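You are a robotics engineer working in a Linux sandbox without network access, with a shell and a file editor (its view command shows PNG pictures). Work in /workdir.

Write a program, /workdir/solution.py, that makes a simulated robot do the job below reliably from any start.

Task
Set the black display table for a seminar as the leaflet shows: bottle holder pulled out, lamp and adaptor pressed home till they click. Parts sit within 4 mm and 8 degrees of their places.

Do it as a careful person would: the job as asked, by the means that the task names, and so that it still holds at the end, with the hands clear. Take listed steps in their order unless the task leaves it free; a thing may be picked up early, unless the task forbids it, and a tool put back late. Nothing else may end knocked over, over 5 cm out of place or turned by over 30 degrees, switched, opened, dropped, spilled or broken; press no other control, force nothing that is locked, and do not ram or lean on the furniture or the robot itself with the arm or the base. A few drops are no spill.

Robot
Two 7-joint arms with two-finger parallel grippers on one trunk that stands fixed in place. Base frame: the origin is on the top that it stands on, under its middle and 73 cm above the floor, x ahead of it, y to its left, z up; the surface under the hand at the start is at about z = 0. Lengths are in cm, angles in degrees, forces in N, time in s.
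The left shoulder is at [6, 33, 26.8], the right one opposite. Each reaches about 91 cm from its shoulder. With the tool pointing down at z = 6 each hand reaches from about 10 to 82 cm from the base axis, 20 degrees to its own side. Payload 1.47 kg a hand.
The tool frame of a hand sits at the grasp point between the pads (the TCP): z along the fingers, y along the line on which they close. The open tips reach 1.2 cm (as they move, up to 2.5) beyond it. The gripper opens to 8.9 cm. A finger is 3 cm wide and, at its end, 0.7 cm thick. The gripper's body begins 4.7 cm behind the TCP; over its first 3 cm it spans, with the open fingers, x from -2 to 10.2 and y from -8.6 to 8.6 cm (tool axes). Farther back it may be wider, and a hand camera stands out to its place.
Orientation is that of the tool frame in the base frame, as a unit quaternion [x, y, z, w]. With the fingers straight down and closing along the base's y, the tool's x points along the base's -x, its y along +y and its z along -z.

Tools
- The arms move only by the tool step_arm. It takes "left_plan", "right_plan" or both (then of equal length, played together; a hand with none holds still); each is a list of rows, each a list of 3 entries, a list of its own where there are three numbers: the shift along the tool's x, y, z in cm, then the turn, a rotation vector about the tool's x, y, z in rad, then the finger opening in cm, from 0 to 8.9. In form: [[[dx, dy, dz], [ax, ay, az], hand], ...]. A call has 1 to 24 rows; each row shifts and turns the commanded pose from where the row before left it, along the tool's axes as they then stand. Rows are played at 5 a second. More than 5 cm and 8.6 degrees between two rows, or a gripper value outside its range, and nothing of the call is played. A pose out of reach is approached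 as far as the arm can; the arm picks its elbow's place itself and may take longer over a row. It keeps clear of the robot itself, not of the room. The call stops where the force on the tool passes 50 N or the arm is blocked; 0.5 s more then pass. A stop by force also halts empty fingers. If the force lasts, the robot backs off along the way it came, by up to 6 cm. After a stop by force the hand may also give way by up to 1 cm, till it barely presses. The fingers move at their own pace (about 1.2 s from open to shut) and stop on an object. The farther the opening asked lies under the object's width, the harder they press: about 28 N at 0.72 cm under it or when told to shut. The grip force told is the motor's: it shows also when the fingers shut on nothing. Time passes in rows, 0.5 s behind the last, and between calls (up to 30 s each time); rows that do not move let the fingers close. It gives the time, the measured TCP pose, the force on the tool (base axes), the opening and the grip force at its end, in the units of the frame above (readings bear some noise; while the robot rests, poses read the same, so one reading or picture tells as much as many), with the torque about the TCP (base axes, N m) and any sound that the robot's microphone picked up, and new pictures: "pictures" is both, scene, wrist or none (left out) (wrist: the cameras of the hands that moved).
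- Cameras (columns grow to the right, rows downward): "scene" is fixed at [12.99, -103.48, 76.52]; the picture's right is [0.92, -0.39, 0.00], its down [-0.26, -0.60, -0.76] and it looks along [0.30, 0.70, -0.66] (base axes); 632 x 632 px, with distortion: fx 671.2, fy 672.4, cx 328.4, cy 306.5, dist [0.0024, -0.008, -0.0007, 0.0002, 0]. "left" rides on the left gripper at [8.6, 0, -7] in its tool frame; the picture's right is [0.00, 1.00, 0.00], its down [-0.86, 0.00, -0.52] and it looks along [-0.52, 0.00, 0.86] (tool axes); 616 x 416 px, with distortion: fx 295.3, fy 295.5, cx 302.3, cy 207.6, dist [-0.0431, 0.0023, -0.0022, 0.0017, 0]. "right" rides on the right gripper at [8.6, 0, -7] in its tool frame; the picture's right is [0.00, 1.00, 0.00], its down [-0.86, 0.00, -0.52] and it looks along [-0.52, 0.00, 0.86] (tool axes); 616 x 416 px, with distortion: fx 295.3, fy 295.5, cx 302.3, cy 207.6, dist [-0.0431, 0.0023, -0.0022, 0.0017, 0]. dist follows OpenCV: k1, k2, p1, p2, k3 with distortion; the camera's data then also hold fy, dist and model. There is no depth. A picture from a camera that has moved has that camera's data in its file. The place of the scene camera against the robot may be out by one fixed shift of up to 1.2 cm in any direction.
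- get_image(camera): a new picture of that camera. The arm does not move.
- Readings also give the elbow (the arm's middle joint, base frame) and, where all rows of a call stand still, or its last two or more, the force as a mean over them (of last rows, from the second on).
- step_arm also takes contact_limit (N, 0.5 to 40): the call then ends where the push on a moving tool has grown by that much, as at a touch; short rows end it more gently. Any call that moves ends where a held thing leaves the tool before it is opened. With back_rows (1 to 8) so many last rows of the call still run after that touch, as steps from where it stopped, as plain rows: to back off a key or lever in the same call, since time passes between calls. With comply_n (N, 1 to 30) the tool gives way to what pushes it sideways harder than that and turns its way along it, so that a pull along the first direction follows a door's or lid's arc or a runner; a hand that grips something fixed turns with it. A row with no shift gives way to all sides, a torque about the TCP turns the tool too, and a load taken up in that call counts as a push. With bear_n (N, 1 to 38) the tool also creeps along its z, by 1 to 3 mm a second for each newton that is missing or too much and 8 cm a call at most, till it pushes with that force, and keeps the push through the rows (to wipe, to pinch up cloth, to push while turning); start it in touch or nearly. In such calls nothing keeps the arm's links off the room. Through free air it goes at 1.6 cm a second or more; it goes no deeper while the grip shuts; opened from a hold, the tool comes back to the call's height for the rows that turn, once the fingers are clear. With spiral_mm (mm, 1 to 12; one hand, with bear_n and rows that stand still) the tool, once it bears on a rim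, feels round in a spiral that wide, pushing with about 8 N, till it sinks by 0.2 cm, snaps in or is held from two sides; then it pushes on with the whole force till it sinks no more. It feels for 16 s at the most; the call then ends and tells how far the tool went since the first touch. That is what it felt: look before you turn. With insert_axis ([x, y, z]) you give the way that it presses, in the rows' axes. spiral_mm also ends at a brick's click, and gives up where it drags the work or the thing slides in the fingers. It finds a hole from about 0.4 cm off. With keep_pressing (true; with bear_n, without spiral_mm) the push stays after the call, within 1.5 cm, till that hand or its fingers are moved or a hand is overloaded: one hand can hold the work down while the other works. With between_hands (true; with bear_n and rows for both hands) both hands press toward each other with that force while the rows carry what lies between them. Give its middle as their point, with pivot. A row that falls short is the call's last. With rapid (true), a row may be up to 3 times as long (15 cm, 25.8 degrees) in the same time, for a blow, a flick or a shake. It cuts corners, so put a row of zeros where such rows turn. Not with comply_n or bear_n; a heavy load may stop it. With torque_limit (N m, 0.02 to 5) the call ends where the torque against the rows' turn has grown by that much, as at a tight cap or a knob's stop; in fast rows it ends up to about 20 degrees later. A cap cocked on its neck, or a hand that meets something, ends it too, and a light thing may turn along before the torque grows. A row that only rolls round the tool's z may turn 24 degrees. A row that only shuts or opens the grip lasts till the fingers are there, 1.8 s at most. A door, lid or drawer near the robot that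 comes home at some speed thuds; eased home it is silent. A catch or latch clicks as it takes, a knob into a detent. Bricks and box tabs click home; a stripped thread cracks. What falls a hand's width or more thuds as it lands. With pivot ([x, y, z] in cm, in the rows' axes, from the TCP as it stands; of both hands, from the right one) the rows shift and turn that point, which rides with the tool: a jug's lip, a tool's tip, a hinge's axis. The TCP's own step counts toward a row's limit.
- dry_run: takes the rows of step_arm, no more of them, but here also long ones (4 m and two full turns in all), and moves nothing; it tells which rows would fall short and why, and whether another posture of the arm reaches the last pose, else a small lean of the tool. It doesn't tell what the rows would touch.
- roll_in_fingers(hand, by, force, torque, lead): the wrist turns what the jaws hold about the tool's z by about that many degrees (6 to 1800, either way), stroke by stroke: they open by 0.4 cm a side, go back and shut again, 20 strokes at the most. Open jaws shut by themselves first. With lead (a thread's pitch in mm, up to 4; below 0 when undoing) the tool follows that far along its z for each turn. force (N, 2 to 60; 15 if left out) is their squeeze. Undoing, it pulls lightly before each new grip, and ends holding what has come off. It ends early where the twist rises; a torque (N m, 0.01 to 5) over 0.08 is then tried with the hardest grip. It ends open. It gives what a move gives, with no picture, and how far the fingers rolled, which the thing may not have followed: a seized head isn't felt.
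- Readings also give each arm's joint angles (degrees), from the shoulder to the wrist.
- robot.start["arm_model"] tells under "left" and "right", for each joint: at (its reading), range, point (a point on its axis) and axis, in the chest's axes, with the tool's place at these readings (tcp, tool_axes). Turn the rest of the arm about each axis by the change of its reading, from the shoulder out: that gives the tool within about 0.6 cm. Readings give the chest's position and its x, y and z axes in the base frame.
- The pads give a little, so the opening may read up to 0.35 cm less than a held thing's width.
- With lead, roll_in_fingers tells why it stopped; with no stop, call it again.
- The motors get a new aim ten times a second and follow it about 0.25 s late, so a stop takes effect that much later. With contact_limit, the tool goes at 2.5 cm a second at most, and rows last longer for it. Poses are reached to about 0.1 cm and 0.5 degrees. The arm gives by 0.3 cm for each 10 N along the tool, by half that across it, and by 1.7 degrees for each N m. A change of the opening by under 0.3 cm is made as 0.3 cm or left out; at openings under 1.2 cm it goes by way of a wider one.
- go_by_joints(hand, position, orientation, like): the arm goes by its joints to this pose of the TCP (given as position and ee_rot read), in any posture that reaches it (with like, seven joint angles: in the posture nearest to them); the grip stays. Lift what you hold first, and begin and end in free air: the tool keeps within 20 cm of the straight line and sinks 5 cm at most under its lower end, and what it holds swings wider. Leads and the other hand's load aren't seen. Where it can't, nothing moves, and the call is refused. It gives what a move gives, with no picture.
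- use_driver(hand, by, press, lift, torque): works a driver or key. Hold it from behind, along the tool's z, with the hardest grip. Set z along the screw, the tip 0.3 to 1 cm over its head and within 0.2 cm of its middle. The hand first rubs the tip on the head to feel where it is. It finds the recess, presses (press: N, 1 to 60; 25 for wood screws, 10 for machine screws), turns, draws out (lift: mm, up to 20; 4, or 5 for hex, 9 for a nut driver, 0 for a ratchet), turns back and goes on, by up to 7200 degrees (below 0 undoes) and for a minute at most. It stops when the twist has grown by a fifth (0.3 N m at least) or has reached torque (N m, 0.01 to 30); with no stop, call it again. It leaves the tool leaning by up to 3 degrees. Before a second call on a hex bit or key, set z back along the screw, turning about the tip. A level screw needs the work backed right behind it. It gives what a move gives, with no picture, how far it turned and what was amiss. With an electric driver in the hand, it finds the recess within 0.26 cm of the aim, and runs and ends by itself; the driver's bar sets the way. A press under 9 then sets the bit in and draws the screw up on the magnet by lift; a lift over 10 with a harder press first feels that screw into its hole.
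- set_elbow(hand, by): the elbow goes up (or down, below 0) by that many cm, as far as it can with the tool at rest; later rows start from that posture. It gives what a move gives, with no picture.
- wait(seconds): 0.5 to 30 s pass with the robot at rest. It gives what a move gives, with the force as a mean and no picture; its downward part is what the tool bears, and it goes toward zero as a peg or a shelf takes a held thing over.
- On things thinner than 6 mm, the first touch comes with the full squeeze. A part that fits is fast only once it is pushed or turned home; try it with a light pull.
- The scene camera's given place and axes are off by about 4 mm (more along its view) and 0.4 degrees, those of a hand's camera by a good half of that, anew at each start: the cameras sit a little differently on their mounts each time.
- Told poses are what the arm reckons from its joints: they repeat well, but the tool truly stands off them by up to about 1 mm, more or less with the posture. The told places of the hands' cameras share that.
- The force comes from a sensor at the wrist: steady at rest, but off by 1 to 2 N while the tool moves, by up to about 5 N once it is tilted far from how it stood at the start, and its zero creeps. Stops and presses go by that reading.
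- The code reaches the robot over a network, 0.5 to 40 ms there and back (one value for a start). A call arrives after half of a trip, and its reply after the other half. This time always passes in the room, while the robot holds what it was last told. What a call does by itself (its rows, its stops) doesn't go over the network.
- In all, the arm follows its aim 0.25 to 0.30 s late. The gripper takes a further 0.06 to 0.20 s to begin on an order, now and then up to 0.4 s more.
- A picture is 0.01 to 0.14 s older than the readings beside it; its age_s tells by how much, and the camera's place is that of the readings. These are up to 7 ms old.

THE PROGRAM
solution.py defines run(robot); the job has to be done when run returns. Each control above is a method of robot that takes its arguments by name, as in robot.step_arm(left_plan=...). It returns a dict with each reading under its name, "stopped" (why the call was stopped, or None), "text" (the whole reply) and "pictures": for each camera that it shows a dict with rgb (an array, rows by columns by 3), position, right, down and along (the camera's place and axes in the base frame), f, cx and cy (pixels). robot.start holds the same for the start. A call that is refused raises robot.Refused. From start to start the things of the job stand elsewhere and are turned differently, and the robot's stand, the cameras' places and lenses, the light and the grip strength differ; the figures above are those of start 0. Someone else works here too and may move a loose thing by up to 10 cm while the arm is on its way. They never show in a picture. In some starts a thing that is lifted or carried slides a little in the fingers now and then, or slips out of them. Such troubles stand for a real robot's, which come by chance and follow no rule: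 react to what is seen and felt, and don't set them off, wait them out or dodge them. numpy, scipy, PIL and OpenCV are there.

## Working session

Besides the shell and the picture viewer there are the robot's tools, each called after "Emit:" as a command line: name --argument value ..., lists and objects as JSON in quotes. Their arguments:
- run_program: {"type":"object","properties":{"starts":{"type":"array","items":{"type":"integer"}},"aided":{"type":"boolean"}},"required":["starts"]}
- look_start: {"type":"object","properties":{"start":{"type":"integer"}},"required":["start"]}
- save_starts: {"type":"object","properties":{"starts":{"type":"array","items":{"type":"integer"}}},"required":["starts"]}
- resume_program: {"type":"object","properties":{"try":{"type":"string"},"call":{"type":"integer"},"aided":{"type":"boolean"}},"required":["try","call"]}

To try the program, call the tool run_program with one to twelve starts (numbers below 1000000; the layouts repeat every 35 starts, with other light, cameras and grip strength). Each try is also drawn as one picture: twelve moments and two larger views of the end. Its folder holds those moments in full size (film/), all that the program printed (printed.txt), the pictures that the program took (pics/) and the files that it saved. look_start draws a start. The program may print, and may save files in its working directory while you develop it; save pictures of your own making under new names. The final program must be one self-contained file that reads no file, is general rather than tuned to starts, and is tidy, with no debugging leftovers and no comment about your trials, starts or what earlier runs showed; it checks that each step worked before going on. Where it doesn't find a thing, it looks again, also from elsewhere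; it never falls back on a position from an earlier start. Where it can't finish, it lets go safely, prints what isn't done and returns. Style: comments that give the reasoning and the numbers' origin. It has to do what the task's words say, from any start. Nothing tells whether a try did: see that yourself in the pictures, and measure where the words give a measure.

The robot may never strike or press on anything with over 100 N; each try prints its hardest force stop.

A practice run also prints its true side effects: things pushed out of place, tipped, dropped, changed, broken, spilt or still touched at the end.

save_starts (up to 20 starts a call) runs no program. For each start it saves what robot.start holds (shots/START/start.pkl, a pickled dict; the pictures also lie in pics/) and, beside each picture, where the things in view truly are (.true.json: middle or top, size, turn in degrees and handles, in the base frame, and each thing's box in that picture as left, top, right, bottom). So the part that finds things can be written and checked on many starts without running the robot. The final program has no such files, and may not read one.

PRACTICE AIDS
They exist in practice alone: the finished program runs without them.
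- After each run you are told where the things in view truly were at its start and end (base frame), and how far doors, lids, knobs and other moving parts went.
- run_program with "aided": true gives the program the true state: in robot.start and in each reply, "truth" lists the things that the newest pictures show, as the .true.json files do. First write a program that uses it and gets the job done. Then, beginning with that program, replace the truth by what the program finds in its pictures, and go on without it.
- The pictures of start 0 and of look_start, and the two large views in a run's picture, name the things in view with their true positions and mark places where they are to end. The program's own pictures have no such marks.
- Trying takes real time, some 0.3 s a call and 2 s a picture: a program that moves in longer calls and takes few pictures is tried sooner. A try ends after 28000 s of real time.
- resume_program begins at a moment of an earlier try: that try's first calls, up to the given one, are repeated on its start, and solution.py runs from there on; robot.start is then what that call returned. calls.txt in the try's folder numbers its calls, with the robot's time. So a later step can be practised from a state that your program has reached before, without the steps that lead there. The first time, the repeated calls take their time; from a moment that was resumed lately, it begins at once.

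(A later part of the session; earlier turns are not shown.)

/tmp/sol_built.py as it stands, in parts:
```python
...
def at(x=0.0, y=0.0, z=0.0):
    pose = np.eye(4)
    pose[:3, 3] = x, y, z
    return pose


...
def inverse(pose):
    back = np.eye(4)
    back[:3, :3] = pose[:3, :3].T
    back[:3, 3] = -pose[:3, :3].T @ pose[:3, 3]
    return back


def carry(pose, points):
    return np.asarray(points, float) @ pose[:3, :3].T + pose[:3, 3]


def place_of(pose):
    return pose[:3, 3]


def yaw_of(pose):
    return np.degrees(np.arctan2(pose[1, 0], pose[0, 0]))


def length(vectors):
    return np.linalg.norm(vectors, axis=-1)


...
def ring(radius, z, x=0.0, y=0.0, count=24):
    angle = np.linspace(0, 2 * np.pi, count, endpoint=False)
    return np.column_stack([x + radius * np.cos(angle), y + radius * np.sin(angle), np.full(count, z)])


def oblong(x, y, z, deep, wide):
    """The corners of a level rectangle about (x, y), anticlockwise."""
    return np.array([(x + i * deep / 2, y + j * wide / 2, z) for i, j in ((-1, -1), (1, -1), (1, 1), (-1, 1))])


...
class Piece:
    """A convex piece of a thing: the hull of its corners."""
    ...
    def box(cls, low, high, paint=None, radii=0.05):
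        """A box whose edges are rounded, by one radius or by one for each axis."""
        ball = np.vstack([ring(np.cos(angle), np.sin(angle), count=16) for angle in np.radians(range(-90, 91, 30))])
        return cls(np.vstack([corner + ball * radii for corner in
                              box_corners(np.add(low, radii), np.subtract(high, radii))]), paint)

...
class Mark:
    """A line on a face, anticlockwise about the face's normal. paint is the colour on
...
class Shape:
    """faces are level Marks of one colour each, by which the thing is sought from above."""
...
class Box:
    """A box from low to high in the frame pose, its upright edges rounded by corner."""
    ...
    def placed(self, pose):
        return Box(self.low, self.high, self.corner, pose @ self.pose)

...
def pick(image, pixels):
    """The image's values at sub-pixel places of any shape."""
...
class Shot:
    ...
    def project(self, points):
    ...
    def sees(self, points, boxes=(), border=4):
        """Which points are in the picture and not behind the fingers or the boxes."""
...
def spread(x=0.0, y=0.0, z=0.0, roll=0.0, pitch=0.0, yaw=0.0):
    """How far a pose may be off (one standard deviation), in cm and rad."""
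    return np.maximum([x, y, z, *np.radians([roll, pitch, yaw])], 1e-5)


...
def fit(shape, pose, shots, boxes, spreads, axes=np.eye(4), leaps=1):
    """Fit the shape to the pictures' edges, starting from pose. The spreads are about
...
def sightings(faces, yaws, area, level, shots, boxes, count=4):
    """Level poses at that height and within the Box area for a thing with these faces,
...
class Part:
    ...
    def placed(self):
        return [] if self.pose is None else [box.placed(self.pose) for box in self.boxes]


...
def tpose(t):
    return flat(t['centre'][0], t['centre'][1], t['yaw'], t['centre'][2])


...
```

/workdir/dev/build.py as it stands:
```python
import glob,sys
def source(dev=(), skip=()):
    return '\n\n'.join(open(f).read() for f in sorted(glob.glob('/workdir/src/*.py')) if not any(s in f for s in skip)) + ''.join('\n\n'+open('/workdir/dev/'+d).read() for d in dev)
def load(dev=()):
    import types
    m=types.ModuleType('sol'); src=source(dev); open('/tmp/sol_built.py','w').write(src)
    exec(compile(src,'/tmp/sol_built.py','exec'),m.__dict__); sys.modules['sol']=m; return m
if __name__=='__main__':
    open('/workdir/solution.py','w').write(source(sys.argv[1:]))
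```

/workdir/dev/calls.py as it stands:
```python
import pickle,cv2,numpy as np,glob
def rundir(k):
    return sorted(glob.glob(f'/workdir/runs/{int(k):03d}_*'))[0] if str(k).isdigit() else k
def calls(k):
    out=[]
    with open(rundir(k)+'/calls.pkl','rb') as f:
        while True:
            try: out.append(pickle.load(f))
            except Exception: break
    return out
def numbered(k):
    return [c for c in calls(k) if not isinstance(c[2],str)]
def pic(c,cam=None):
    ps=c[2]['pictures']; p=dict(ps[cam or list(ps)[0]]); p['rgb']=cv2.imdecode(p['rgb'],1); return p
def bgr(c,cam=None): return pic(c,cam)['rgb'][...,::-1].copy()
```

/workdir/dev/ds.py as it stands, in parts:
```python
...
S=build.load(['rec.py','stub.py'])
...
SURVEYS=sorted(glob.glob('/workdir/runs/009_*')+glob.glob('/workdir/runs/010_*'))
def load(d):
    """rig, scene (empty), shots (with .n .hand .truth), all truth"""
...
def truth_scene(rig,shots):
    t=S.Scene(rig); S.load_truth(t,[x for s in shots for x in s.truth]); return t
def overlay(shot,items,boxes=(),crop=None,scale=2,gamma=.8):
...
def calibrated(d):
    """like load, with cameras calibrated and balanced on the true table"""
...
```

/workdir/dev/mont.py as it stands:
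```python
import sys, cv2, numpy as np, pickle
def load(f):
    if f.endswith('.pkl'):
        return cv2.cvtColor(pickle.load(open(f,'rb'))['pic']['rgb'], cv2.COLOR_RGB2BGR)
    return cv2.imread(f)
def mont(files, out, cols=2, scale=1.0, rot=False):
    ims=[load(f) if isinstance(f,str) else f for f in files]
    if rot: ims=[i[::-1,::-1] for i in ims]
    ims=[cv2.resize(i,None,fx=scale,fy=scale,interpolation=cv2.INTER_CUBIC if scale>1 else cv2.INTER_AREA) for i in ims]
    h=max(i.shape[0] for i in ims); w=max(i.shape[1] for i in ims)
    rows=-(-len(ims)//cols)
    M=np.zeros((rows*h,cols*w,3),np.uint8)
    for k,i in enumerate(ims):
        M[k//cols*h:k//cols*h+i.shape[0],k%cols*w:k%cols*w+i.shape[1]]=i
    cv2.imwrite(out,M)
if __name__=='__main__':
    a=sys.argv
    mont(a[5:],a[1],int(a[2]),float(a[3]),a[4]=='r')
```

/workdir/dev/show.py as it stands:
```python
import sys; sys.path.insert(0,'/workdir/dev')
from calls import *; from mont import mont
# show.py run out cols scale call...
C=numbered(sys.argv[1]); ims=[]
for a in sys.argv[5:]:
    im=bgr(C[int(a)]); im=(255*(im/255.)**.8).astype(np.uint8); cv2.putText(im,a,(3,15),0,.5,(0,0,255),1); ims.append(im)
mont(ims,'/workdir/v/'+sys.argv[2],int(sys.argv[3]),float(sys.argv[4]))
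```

View /workdir/v/a.png

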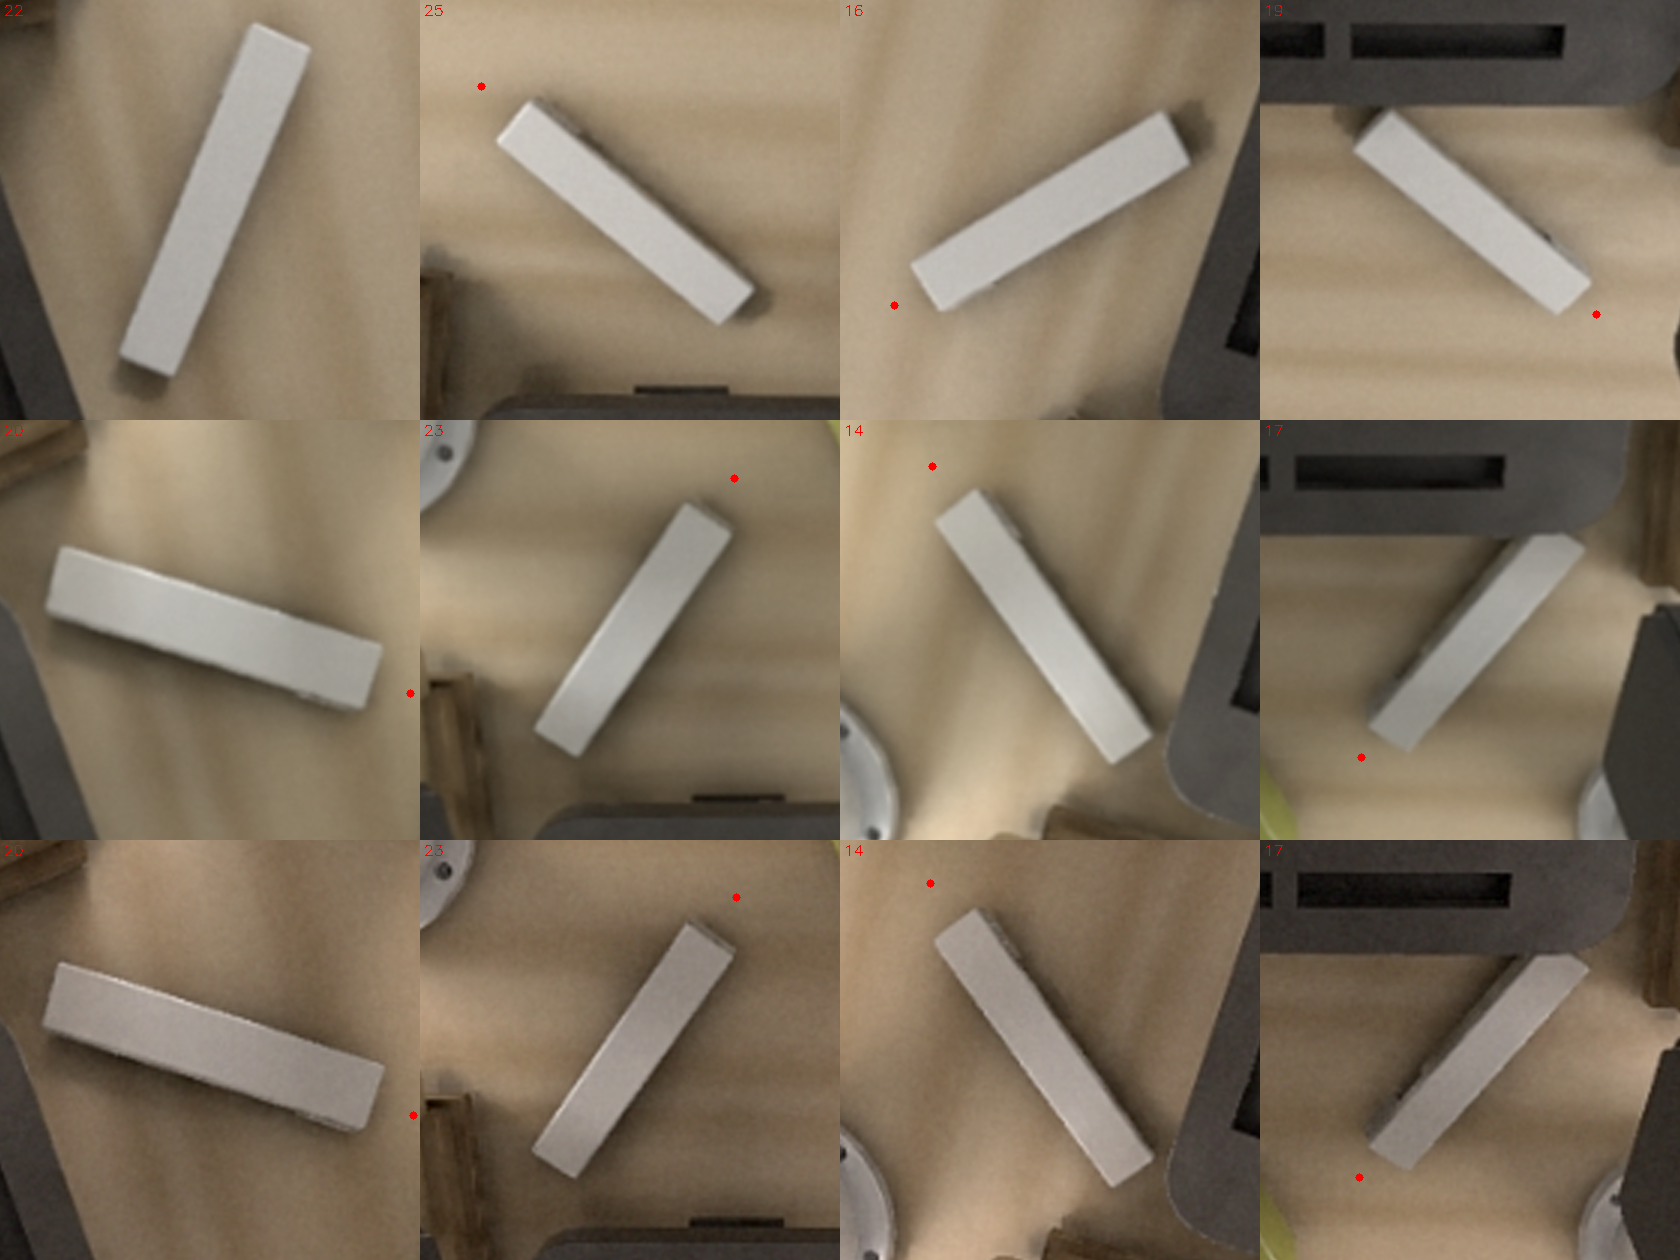

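```bash
cd /workdir/dev && export OMP_NUM_THREADS=1 OPENBLAS_NUM_THREADS=1 && cat > t4.py <<'E'
from ds import *
# all shots anywhere in which the head is seen obliquely
items=[]
for d in sorted(glob.glob('/workdir/runs/01[0-4]*'))+sorted(glob.glob('/workdir/runs/009*')):
    rig,sc,shots=load(d)
    for s in shots:
        for t in s.truth:
            if t['name']=='lamp head' and t['centre'][2]<2:
                P=S.tpose(t); e=S.carry(S.inverse(P),s.eye)
                items.append((abs(e[1])/e[2]/S.length(e),s,P,d))
items.sort(key=lambda x:-x[0]); ims=[]
for k,s,P,d in items[:12]:
    r=70; im=overlay(s,[],crop=(S.place_of(P),r),scale=3)
    c=s.project(S.place_of(P)); e=s.project(S.carry(P,[9,0,0])); cv2.circle(im,tuple(np.round((e-c+r)*3).astype(int)),4,(0,0,255),-1); ims.append(im); print(d,s.n,S.carry(S.inverse(P),s.eye))
mont(ims,'/workdir/v/a.png',4)
E
python3 t4.py; ls ../runs/00[2-8]*/ | head -60; ls ../v | head -100 | tr '\n' ' '
```

```text
/workdir/runs/012_start43 30 [ 15.13 -44.07   9.36]
/workdir/runs/013_start43 30 [ 15.08 -44.13   9.41]
/workdir/runs/014_start43 32 [ 15.04 -44.2    9.47]
/workdir/runs/011_start43 174 [ 16.86 -45.37  11.59]
/workdir/runs/014_start39 31 [-11.89  35.84  11.59]
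/workdir/runs/013_start43 25 [ 15.08 -44.27  12.78]
/workdir/runs/014_start43 27 [ 15.08 -44.17  12.85]
/workdir/runs/012_start43 25 [ 15.09 -44.19  12.93]
/workdir/runs/013_start38 29 [-1.71 11.95 11.56]
/workdir/runs/011_start43 170 [ 16.86 -45.39  15.1 ]
/workdir/runs/014_start39 26 [-11.95  35.89  15.12]
/workdir/runs/011_start43 47 [ -1.36 -27.38  15.73]
../runs/002_start1/:
pics

../runs/004_start1/:
calls.txt
film
film.png
p01.pkl
p02.pkl
p03.pkl
p04.pkl
p05.pkl
p06.pkl
p07.pkl
p08.pkl
p09.pkl
p10.pkl
p11.pkl
p12.pkl
pics
printed.txt
solution.py

../runs/005_start1/:
b0.pkl
calls.txt
d0.pkl
d1.pkl
d2.pkl
film
film.png
h0.pkl
h1.pkl
k0.pkl
m0.pkl
m1.pkl
m2.pkl
pics
printed.txt
s0.pkl
solution.py
t0.pkl
t1.pkl
t2.pkl
t3.pkl
t4.pkl
t5.pkl

../runs/006_start1/:
a0.pkl
calls.txt
f0.pkl
f1.5.pkl
f3.pkl
f5.pkl
f7.pkl
f8.9.pkl
film
film.png
g0.pkl
a.png a0.png a8.png b.png c.png sc0.png sc12.png sc16.png sc4.png sc8.png 
```

View /workdir/v/a.png

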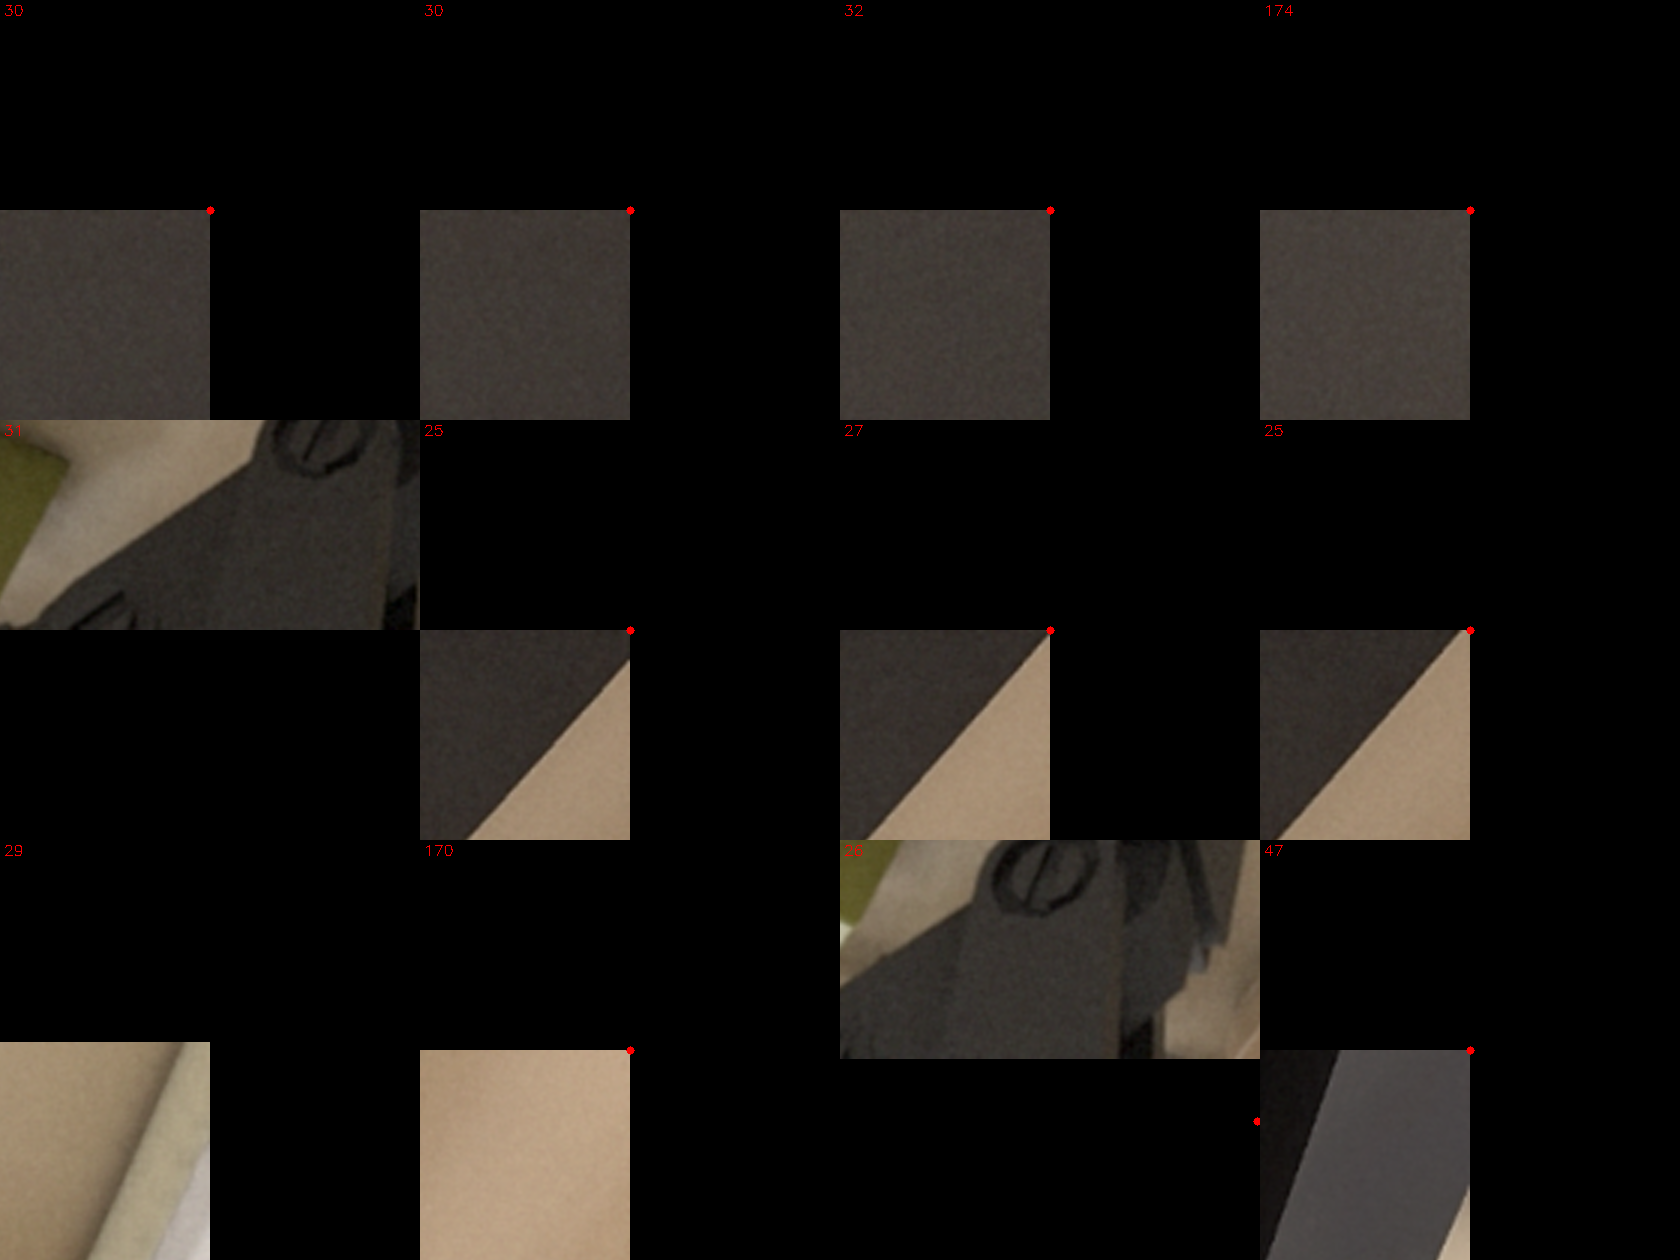

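```bash
cd /workdir/dev && export OMP_NUM_THREADS=1 OPENBLAS_NUM_THREADS=1 && sed -i 's/                items.append/                if s.sees(S.carry(P,[(-6,0,0),(6,0,0)])).all(): items.append/; s/items\[:12\]/items[:6]/' t4.py && cat >> t4.py <<'E'
from mont import load as ld
ims+=[ld(f'/workdir/runs/005_start1/{n}.pkl')[:, 98:518] for n in ('h0','h1')]
mont(ims,'/workdir/v/a.png',4)
E
python3 t4.py
```

```text
/workdir/runs/014_start39 91 [-2.68 46.62 26.32]
/workdir/runs/014_start39 151 [ 8.65 23.98 26.71]
/workdir/runs/014_start39 171 [ 28.2  -17.57  20.42]
/workdir/runs/014_start39 148 [ 8.63 23.82 28.62]
/workdir/runs/014_start43 235 [  1.4  -15.21  25.08]
/workdir/runs/014_start43 199 [ 13.13 -27.74  32.96]
```

View /workdir/v/a.png

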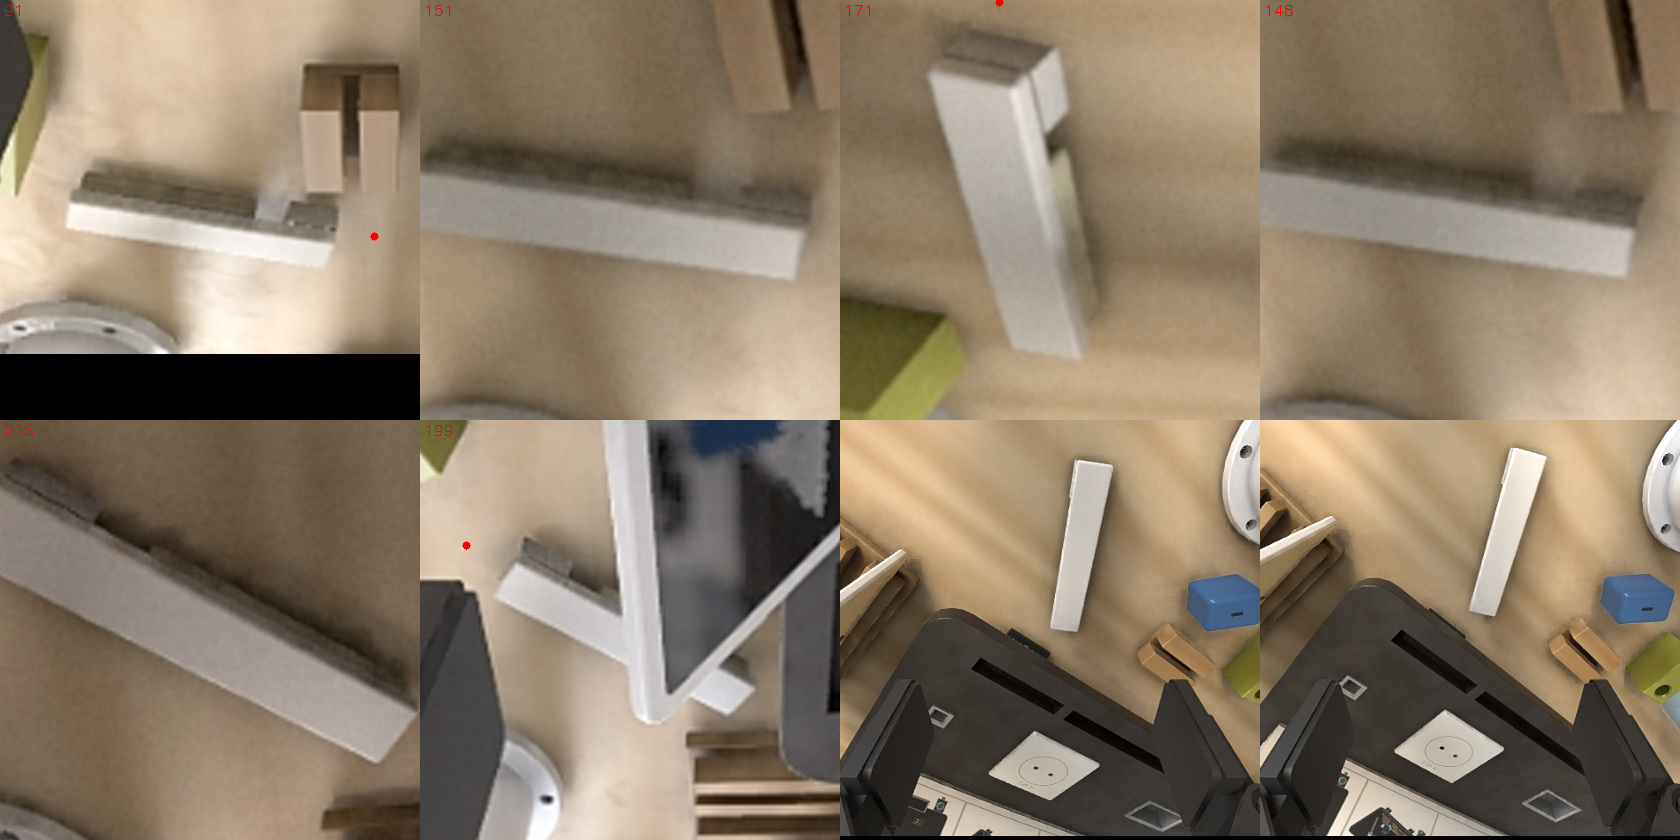

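```bash
cd /workdir/dev && export OMP_NUM_THREADS=1 OPENBLAS_NUM_THREADS=1 && cat > t5.py <<'E'
from ds import *
rows=[]
def contrast(s,P,end,bx):
    e=S.carry(S.inverse(P),s.eye); side=np.sign(e[1])
    pts=S.carry(P,[[[(end*(x+dx),side*1.25,z) for dx in (-.3,0,.3) for z in (-.7,-.4)] for x in (1.8,3.5,5.2)]][0])
    if not s.sees(pts.reshape(-1,3),bx).all(): return None
    c=S.pick(s.smooth,s.project(pts)).mean(axis=1)
    return S.length(np.diff(c,axis=0)).sum()/(S.length(c).mean()+25)
for d in SURVEYS+sorted(glob.glob('/workdir/runs/01[134]*')):
    try: rig,T,shots=calibrated(d)
    except Exception as e: print(d,e); continue
    p=T.parts['lamp head']
    for s in shots:
        for t in s.truth:
            if t['name']=='lamp head' and t['centre'][2]<1.2:
                P=S.tpose(t); e=S.carry(S.inverse(P),s.eye)
                bx=T.table.placed()+[b for n in ('tablet','phone','pen block','adaptor rest','bottle') for b in T.parts[n].placed()]
                f=S.fit(p.shape,P,[s],bx,S.spread(.2,.2,yaw=1))
                if f.support<.6: continue
                a,b=contrast(s,f.pose,1,bx),contrast(s,f.pose,-1,bx)
                if a is not None and b is not None: rows.append((1.1*(abs(e[1])-1.3)/S.length(e)*295/S.length(e),abs(e[1])/e[2],a,b,d[-11:],s.n))
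for r in sorted(rows,reverse=True)[:60]: print('%.1f px obl %.2f  %.2f %.2f'%r[:4],r[4:], '' if r[2]>r[3] else 'WRONG')
E
python3 t5.py
```

```text
3.7 px obl 0.87  0.73 0.16 ('010_start40', 38) 
3.7 px obl 0.86  0.80 0.18 ('010_start44', 41) 
3.5 px obl 0.68  0.60 0.07 ('010_start42', 17) 
3.5 px obl 0.79  0.21 0.36 ('010_start39', 38) WRONG
3.5 px obl 0.69  0.50 0.07 ('010_start41', 16) 
3.5 px obl 0.88  1.14 0.10 ('010_start37', 38) 
2.7 px obl 0.68  0.68 0.10 ('010_start40', 5) 
2.7 px obl 0.66  0.18 0.09 ('010_start39', 5) 
2.4 px obl 0.39  0.55 0.03 ('010_start46', 22) 
2.3 px obl 0.63  0.78 0.14 ('010_start37', 5) 
2.3 px obl 0.62  0.72 0.10 ('/009_start8', 6) 
2.3 px obl 0.61  0.77 0.05 ('011_start43', 6) 
2.3 px obl 0.61  0.73 0.06 ('010_start43', 6) 
2.3 px obl 0.61  0.60 0.08 ('013_start43', 6) 
2.3 px obl 0.60  0.12 0.12 ('010_start45', 5) WRONG
2.2 px obl 0.35  0.77 0.14 ('014_start39', 191) 
2.2 px obl 0.37  0.62 0.07 ('010_start41', 13) 
2.2 px obl 0.37  0.78 0.14 ('010_start42', 14) 
2.0 px obl 0.31  0.79 0.09 ('010_start42', 20) 
2.0 px obl 0.41  0.78 0.10 ('010_start44', 10) 
1.9 px obl 0.29  0.58 0.02 ('010_start41', 19) 
1.9 px obl 0.39  0.69 0.15 ('010_start36', 8) 
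1.8 px obl 0.28  0.52 0.16 ('/009_start0', 25) 
1.8 px obl 0.43  0.57 0.13 ('/009_start0', 10) 
1.8 px obl 0.28  0.36 0.12 ('010_start35', 25) 
1.8 px obl 0.43  0.64 0.19 ('010_start35', 10) 
1.6 px obl 0.40  0.58 0.11 ('010_start36', 31) 
1.6 px obl 0.29  0.39 0.07 ('/009_start0', 19) 
1.6 px obl 0.29  0.47 0.12 ('010_start35', 19) 
1.6 px obl 0.25  0.50 0.04 ('010_start36', 23) 
1.4 px obl 0.35  0.94 0.05 ('010_start41', 38) 
1.4 px obl 0.38  0.95 0.10 ('010_start41', 5) 
1.4 px obl 0.23  0.44 0.24 ('010_start43', 14) 
1.4 px obl 0.22  0.25 0.15 ('010_start37', 22) 
1.4 px obl 0.22  0.27 0.14 ('/009_start8', 14) 
1.3 px obl 0.21  0.73 0.31 ('011_start43', 30) 
1.3 px obl 0.21  0.70 0.22 ('011_start43', 20) 
1.2 px obl 0.33  0.44 0.10 ('010_start42', 6) 
1.1 px obl 0.29  0.66 0.09 ('010_start42', 39) 
1.1 px obl 0.21  0.07 0.05 ('010_start37', 16) 
1.1 px obl 0.19  0.27 0.08 ('010_start38', 22) 
1.1 px obl 0.32  0.31 0.09 ('010_start46', 5) 
1.1 px obl 0.17  0.38 0.15 ('010_start43', 20) 
1.0 px obl 0.16  0.13 0.09 ('/009_start8', 20) 
1.0 px obl 0.20  0.14 0.23 ('013_start38', 14) WRONG
0.8 px obl 0.13  0.26 0.14 ('010_start40', 19) 
0.8 px obl 0.17  0.11 0.06 ('010_start39', 16) 
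0.7 px obl 0.13  0.13 0.07 ('/009_start0', 16) 
0.7 px obl 0.13  0.34 0.18 ('010_start44', 22) 
0.7 px obl 0.13  0.14 0.05 ('010_start35', 16) 
0.7 px obl 0.14  0.25 0.13 ('010_start38', 16) 
0.7 px obl 0.14  0.05 0.14 ('010_start46', 8) WRONG
0.6 px obl 0.12  0.11 0.05 ('010_start37', 13) 
0.6 px obl 0.11  0.19 0.08 ('010_start46', 13) 
0.6 px obl 0.11  0.02 0.02 ('010_start37', 19) 
0.6 px obl 0.10  0.11 0.03 ('/009_start0', 22) 
0.6 px obl 0.16  0.04 0.13 ('010_start46', 35) WRONG
0.5 px obl 0.12  0.40 0.24 ('011_start43', 13) 
0.5 px obl 0.12  0.42 0.18 ('013_start43', 13) 
0.5 px obl 0.09  0.10 0.04 ('010_start35', 22) 
```

```bash
cd /workdir/dev && export OMP_NUM_THREADS=1 OPENBLAS_NUM_THREADS=1 && cat > t6.py <<'E'
from ds import *
for d in SURVEYS:
    rig,sc,shots=load(d); T=truth_scene(rig,shots); p=T.parts['leaflet']; tb=T.table
    face=S.Mark(S.oblong(1.0,0,S.TOP+1.5,2,42),'white')
    t0=time.time()
    c=S.sightings([face],list(range(-16,17,2)),S.Box((8,-12,0),(30,12,0),pose=tb.pose),0,shots[:2],[],3)
    out=[]
    for pose in c+[tb.pose@S.at(17.5)]:
        f=S.fit(p.shape,pose,shots[:2],[],S.spread(1,2.5,yaw=4),leaps=3)
        out.append('%.2f/%d %s %.1f'%(f.support,f.count,S.place_of(S.inverse(p.pose)@f.pose)[:2],S.yaw_of(S.inverse(p.pose)@f.pose)))
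    print(d[-11:],' | '.join(out),'%.1f'%(time.time()-t0),flush=True)
E
python3 t6.py; cd ..; python3 dev/show.py runs/014_start43 a.png 3 0.9 89 98 102 106 115 119
```

```text
/009_start0 0.45/91 [-0.19 12.81] -0.7 | 0.43/95 [-0.23  9.74] -0.8 | 0.65/88 [-0.37 -0.12] -0.0 | 0.68/91 [-0.37 -0.05] -0.9 0.2
/009_start8 0.45/142 [-0.17  9.41] -0.1 | 0.97/143 [-0.1  -0.02] 0.3 | 0.52/129 [-0.06 -7.32] 0.2 | 0.97/143 [-0.1  -0.02] 0.3 0.2
010_start35 0.64/90 [-0.12 14.34] -0.0 | 0.95/85 [-0.14 -0.31] -0.2 | 0.63/96 [-0.12 10.43] -0.0 | 0.66/90 [-0.12  5.91] -0.0 0.2
010_start36 0.84/74 [ 0.14 -7.55] 0.4 | 0.84/79 [ 0.13 -4.87] 0.4 | 1.00/85 [ 0.09 -0.08] 0.4 | 1.00/85 [ 0.09 -0.08] 0.4 0.2
010_start37 0.78/107 [-0.39  0.08] 0.7 | 0.78/107 [-0.39  0.08] 0.7 | 0.78/107 [-0.39  0.09] 0.7 | 0.78/107 [-0.39  0.08] 0.7 0.2
010_start38 0.79/94 [0.22 7.04] 0.5 | 0.97/96 [ 0.28 -0.05] 0.7 | 0.97/96 [ 0.28 -0.05] 0.7 | 0.97/96 [ 0.28 -0.05] 0.7 0.2
010_start39 0.88/103 [ 0.13 -0.53] -0.5 | 0.88/103 [ 0.13 -0.52] -0.5 | 0.32/110 [ 0.27 15.81] -0.7 | 0.88/103 [ 0.14 -0.53] -0.5 0.2
010_start40 0.82/101 [-0.26 -0.16] 1.0 | 0.82/101 [-0.27 -0.16] 1.0 | 0.82/101 [-0.27 -0.16] 1.0 | 0.81/101 [-0.27 -0.16] 1.0 0.2
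010_start41 0.82/117 [ 0.22 -0.27] 0.9 | 0.82/117 [ 0.22 -0.27] 0.9 | 0.82/117 [ 0.22 -0.27] 0.9 | 0.82/117 [ 0.22 -0.27] 0.9 0.2
010_start42 0.54/105 [ 0.16 -7.43] -0.1 | 0.95/111 [ 0.15 -0.06] -0.1 | 0.51/111 [0.19 9.55] -0.1 | 0.95/111 [ 0.15 -0.06] -0.1 0.2
010_start43 0.50/125 [-0.02 -7.5 ] -0.3 | 0.96/142 [ 0.03 -0.18] 0.1 | 0.96/142 [ 0.03 -0.17] 0.1 | 0.96/142 [ 0.03 -0.17] 0.1 0.2
010_start44 1.00/79 [0.27 0.13] -0.1 | 1.00/79 [0.27 0.13] -0.1 | 0.75/87 [0.28 6.25] -0.2 | 1.00/79 [0.27 0.13] -0.1 0.2
010_start45 0.67/113 [0.08 0.15] -0.9 | 0.68/114 [0.08 0.16] -0.9 | 0.69/114 [0.08 0.16] -0.9 | 0.68/113 [0.07 0.13] -0.9 0.2
010_start46 0.95/103 [-0.14 -0.06] 0.2 | 0.96/103 [-0.14 -0.05] 0.2 | 0.55/111 [-0.11 -7.39] 0.2 | 0.95/103 [-0.14 -0.05] 0.2 0.2Traceback (most recent call last):
  File "/workdir/dev/show.py", line 6, in <module>
    im=bgr(C[int(a)]); im=(255*(im/255.)**.8).astype(np.uint8); cv2.putText(im,a,(3,15),0,.5,(0,0,255),1); ims.append(im)
  File "/workdir/dev/calls.py", line 15, in bgr
    def bgr(c,cam=None): return pic(c,cam)['rgb'][...,::-1].copy()
                                ~~~^^^^^^^
  File "/workdir/dev/calls.py", line 14, in pic
    ps=c[2]['pictures']; p=dict(ps[cam or list(ps)[0]]); p['rgb']=cv2.imdecode(p['rgb'],1); return p
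                                          ~~~~~~~~^^^
IndexError: list index out of range
```

View /workdir/v/a.png

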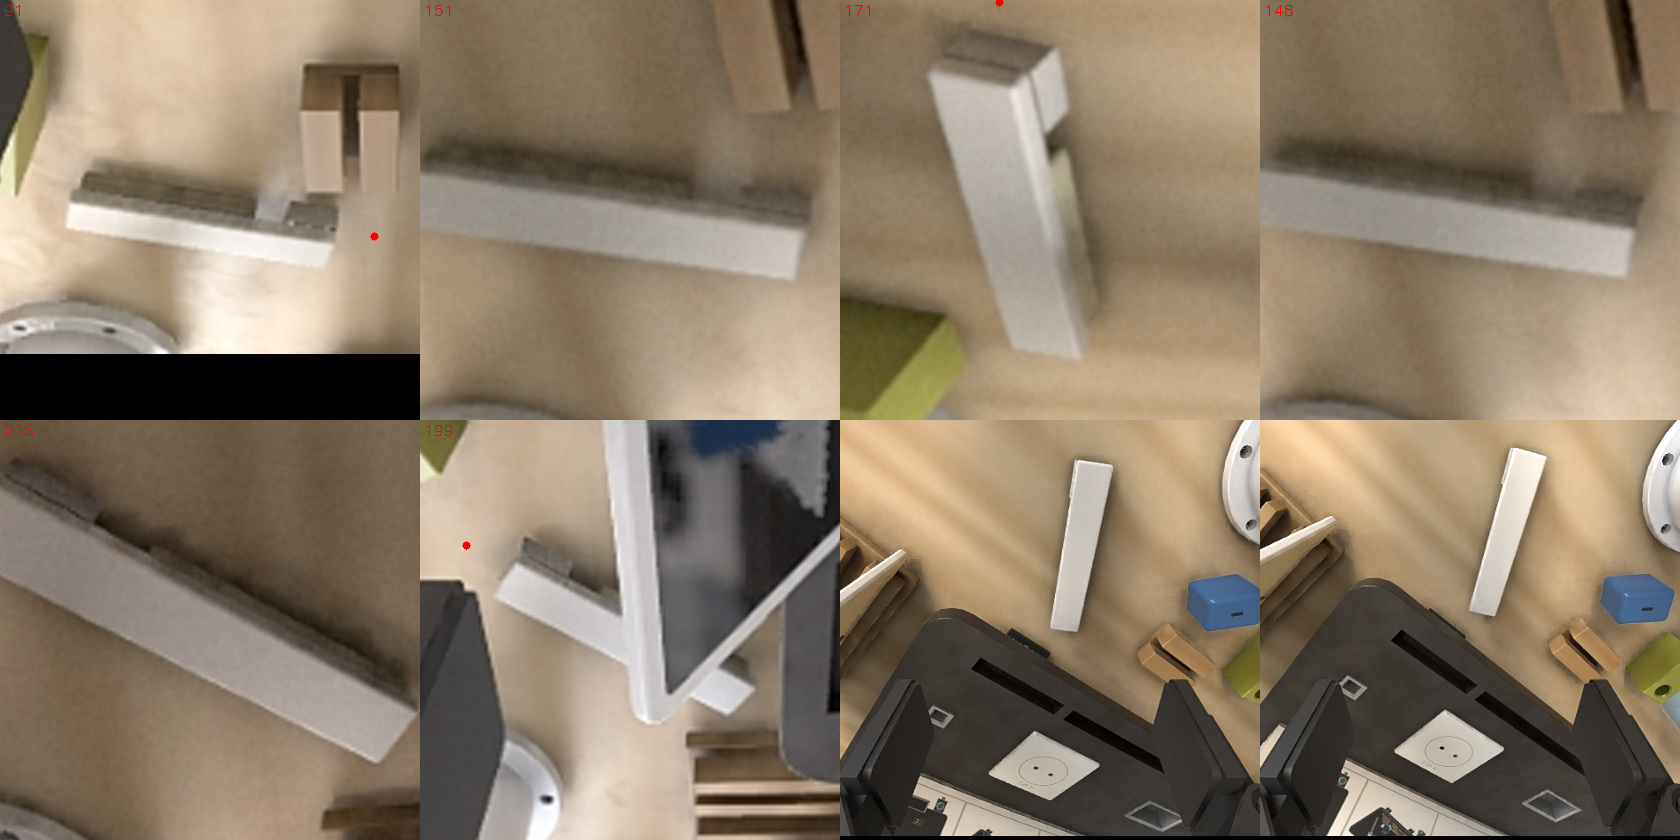

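```bash
cd /workdir && export OMP_NUM_THREADS=1 OPENBLAS_NUM_THREADS=1 && python3 dev/show.py runs/014_start43 a.png 2 1.2 89 98 115 119
```

```text
(no output)
```

View /workdir/v/a.png

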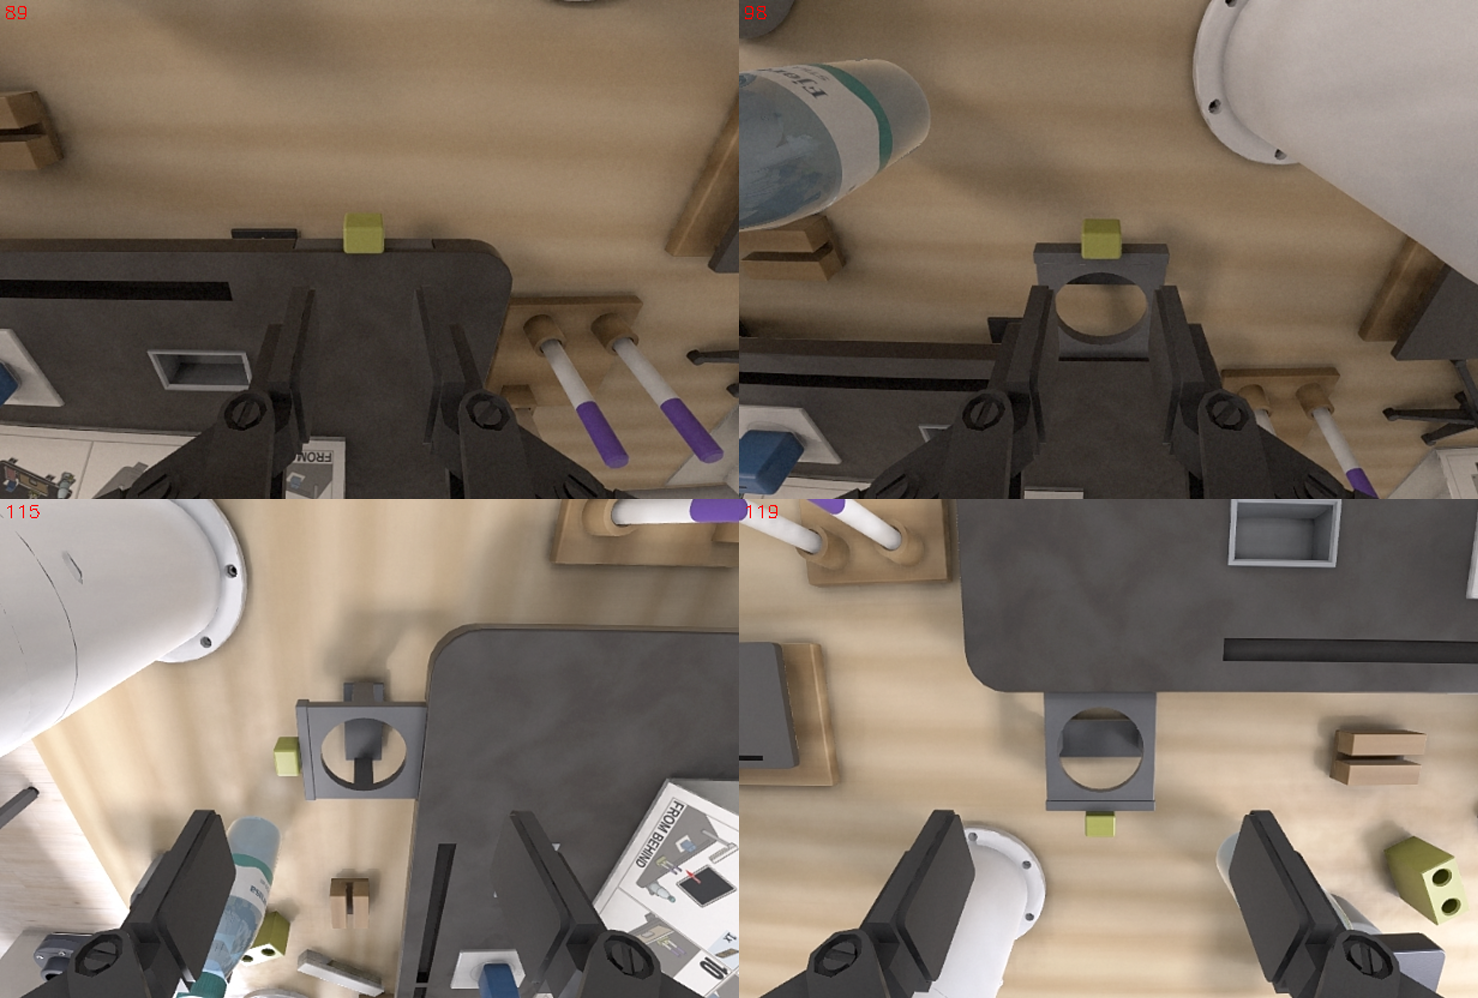

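```bash
cd /workdir/dev && export OMP_NUM_THREADS=1 OPENBLAS_NUM_THREADS=1 && cat > t7.py <<'E'
from ds import *
rig0,T,sh0=calibrated('/workdir/runs/010_start43')
rig,sc,shots=load('/workdir/runs/014_start43')
for h in rig.arms: rig.arms[h].camera.error=rig0.arms[h].camera.error; rig.arms[h].camera.gain=rig0.arms[h].camera.gain
H=T.table.pose@S.at(-8.6,18.4); ss=[s for s in shots if 95<s.n<125]; print([s.n for s in ss],S.place_of(T.table.pose),S.yaw_of(T.table.pose))
bx=T.table.placed()
for r in (3.05,3.1,3.15,3.2,3.25,3.3):
    sh=S.Shape(marks=[S.Mark(S.ring(r,5.6,4.25,count=48))])
    f=S.fit(sh,H,ss,bx,S.spread(.3,.3,.6),leaps=2); print(r,'%.2f'%f.support,f.count,S.place_of(S.inverse(H)@f.pose))
for lo,hi in (((-1.7,-1,5.2),(0,1,7.1)),((-1.8,-1,5.2),(0,1,7.2)),((-1.6,-1,5.2),(-.1,1,7.2)),((-1.8,-1,5.2),(-.2,1,7.2))):
    sh=S.Shape([S.Piece.box(lo,hi,'green',.2)])
    f=S.fit(sh,H,ss,bx,S.spread(.3,.3,.3),leaps=2); print(lo,hi,'%.2f'%f.support,f.count,S.place_of(S.inverse(H)@f.pose))
sh=S.Shape([S.Piece.box((-1.8,-1,5.2),(-.2,1,7.2),'green',.2)],[S.Mark(S.ring(3.15,5.6,4.25,count=48))])
mont([overlay(s,[(sh,H,(0,0,255))],bx,crop=(S.carry(H,[2,0,6]),85),scale=3) for s in ss],'/workdir/v/a.png',3)
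E
python3 t7.py
```

```text
[98, 111, 115, 119] [24.7   2.94  0.  ] -0.06593063789851542
3.05 0.87 246 [0.17 0.07 0.61]
3.1 0.77 250 [ 0.17  0.06 -0.28]
3.15 0.71 255 [ 0.18  0.08 -0.4 ]
3.2 0.66 258 [ 0.21  0.08 -0.51]
3.25 0.54 262 [ 0.25  0.1  -0.6 ]
3.3 0.55 266 [ 0.31  0.14 -0.63]
(-1.7, -1, 5.2) (0, 1, 7.1) 0.68 137 [-0.15  0.1   0.19]
(-1.8, -1, 5.2) (0, 1, 7.2) 0.54 143 [-0.23  0.05  0.18]
(-1.6, -1, 5.2) (-0.1, 1, 7.2) 0.74 135 [-0.14  0.12  0.07]
(-1.8, -1, 5.2) (-0.2, 1, 7.2) 0.69 137 [0.   0.12 0.11]
```

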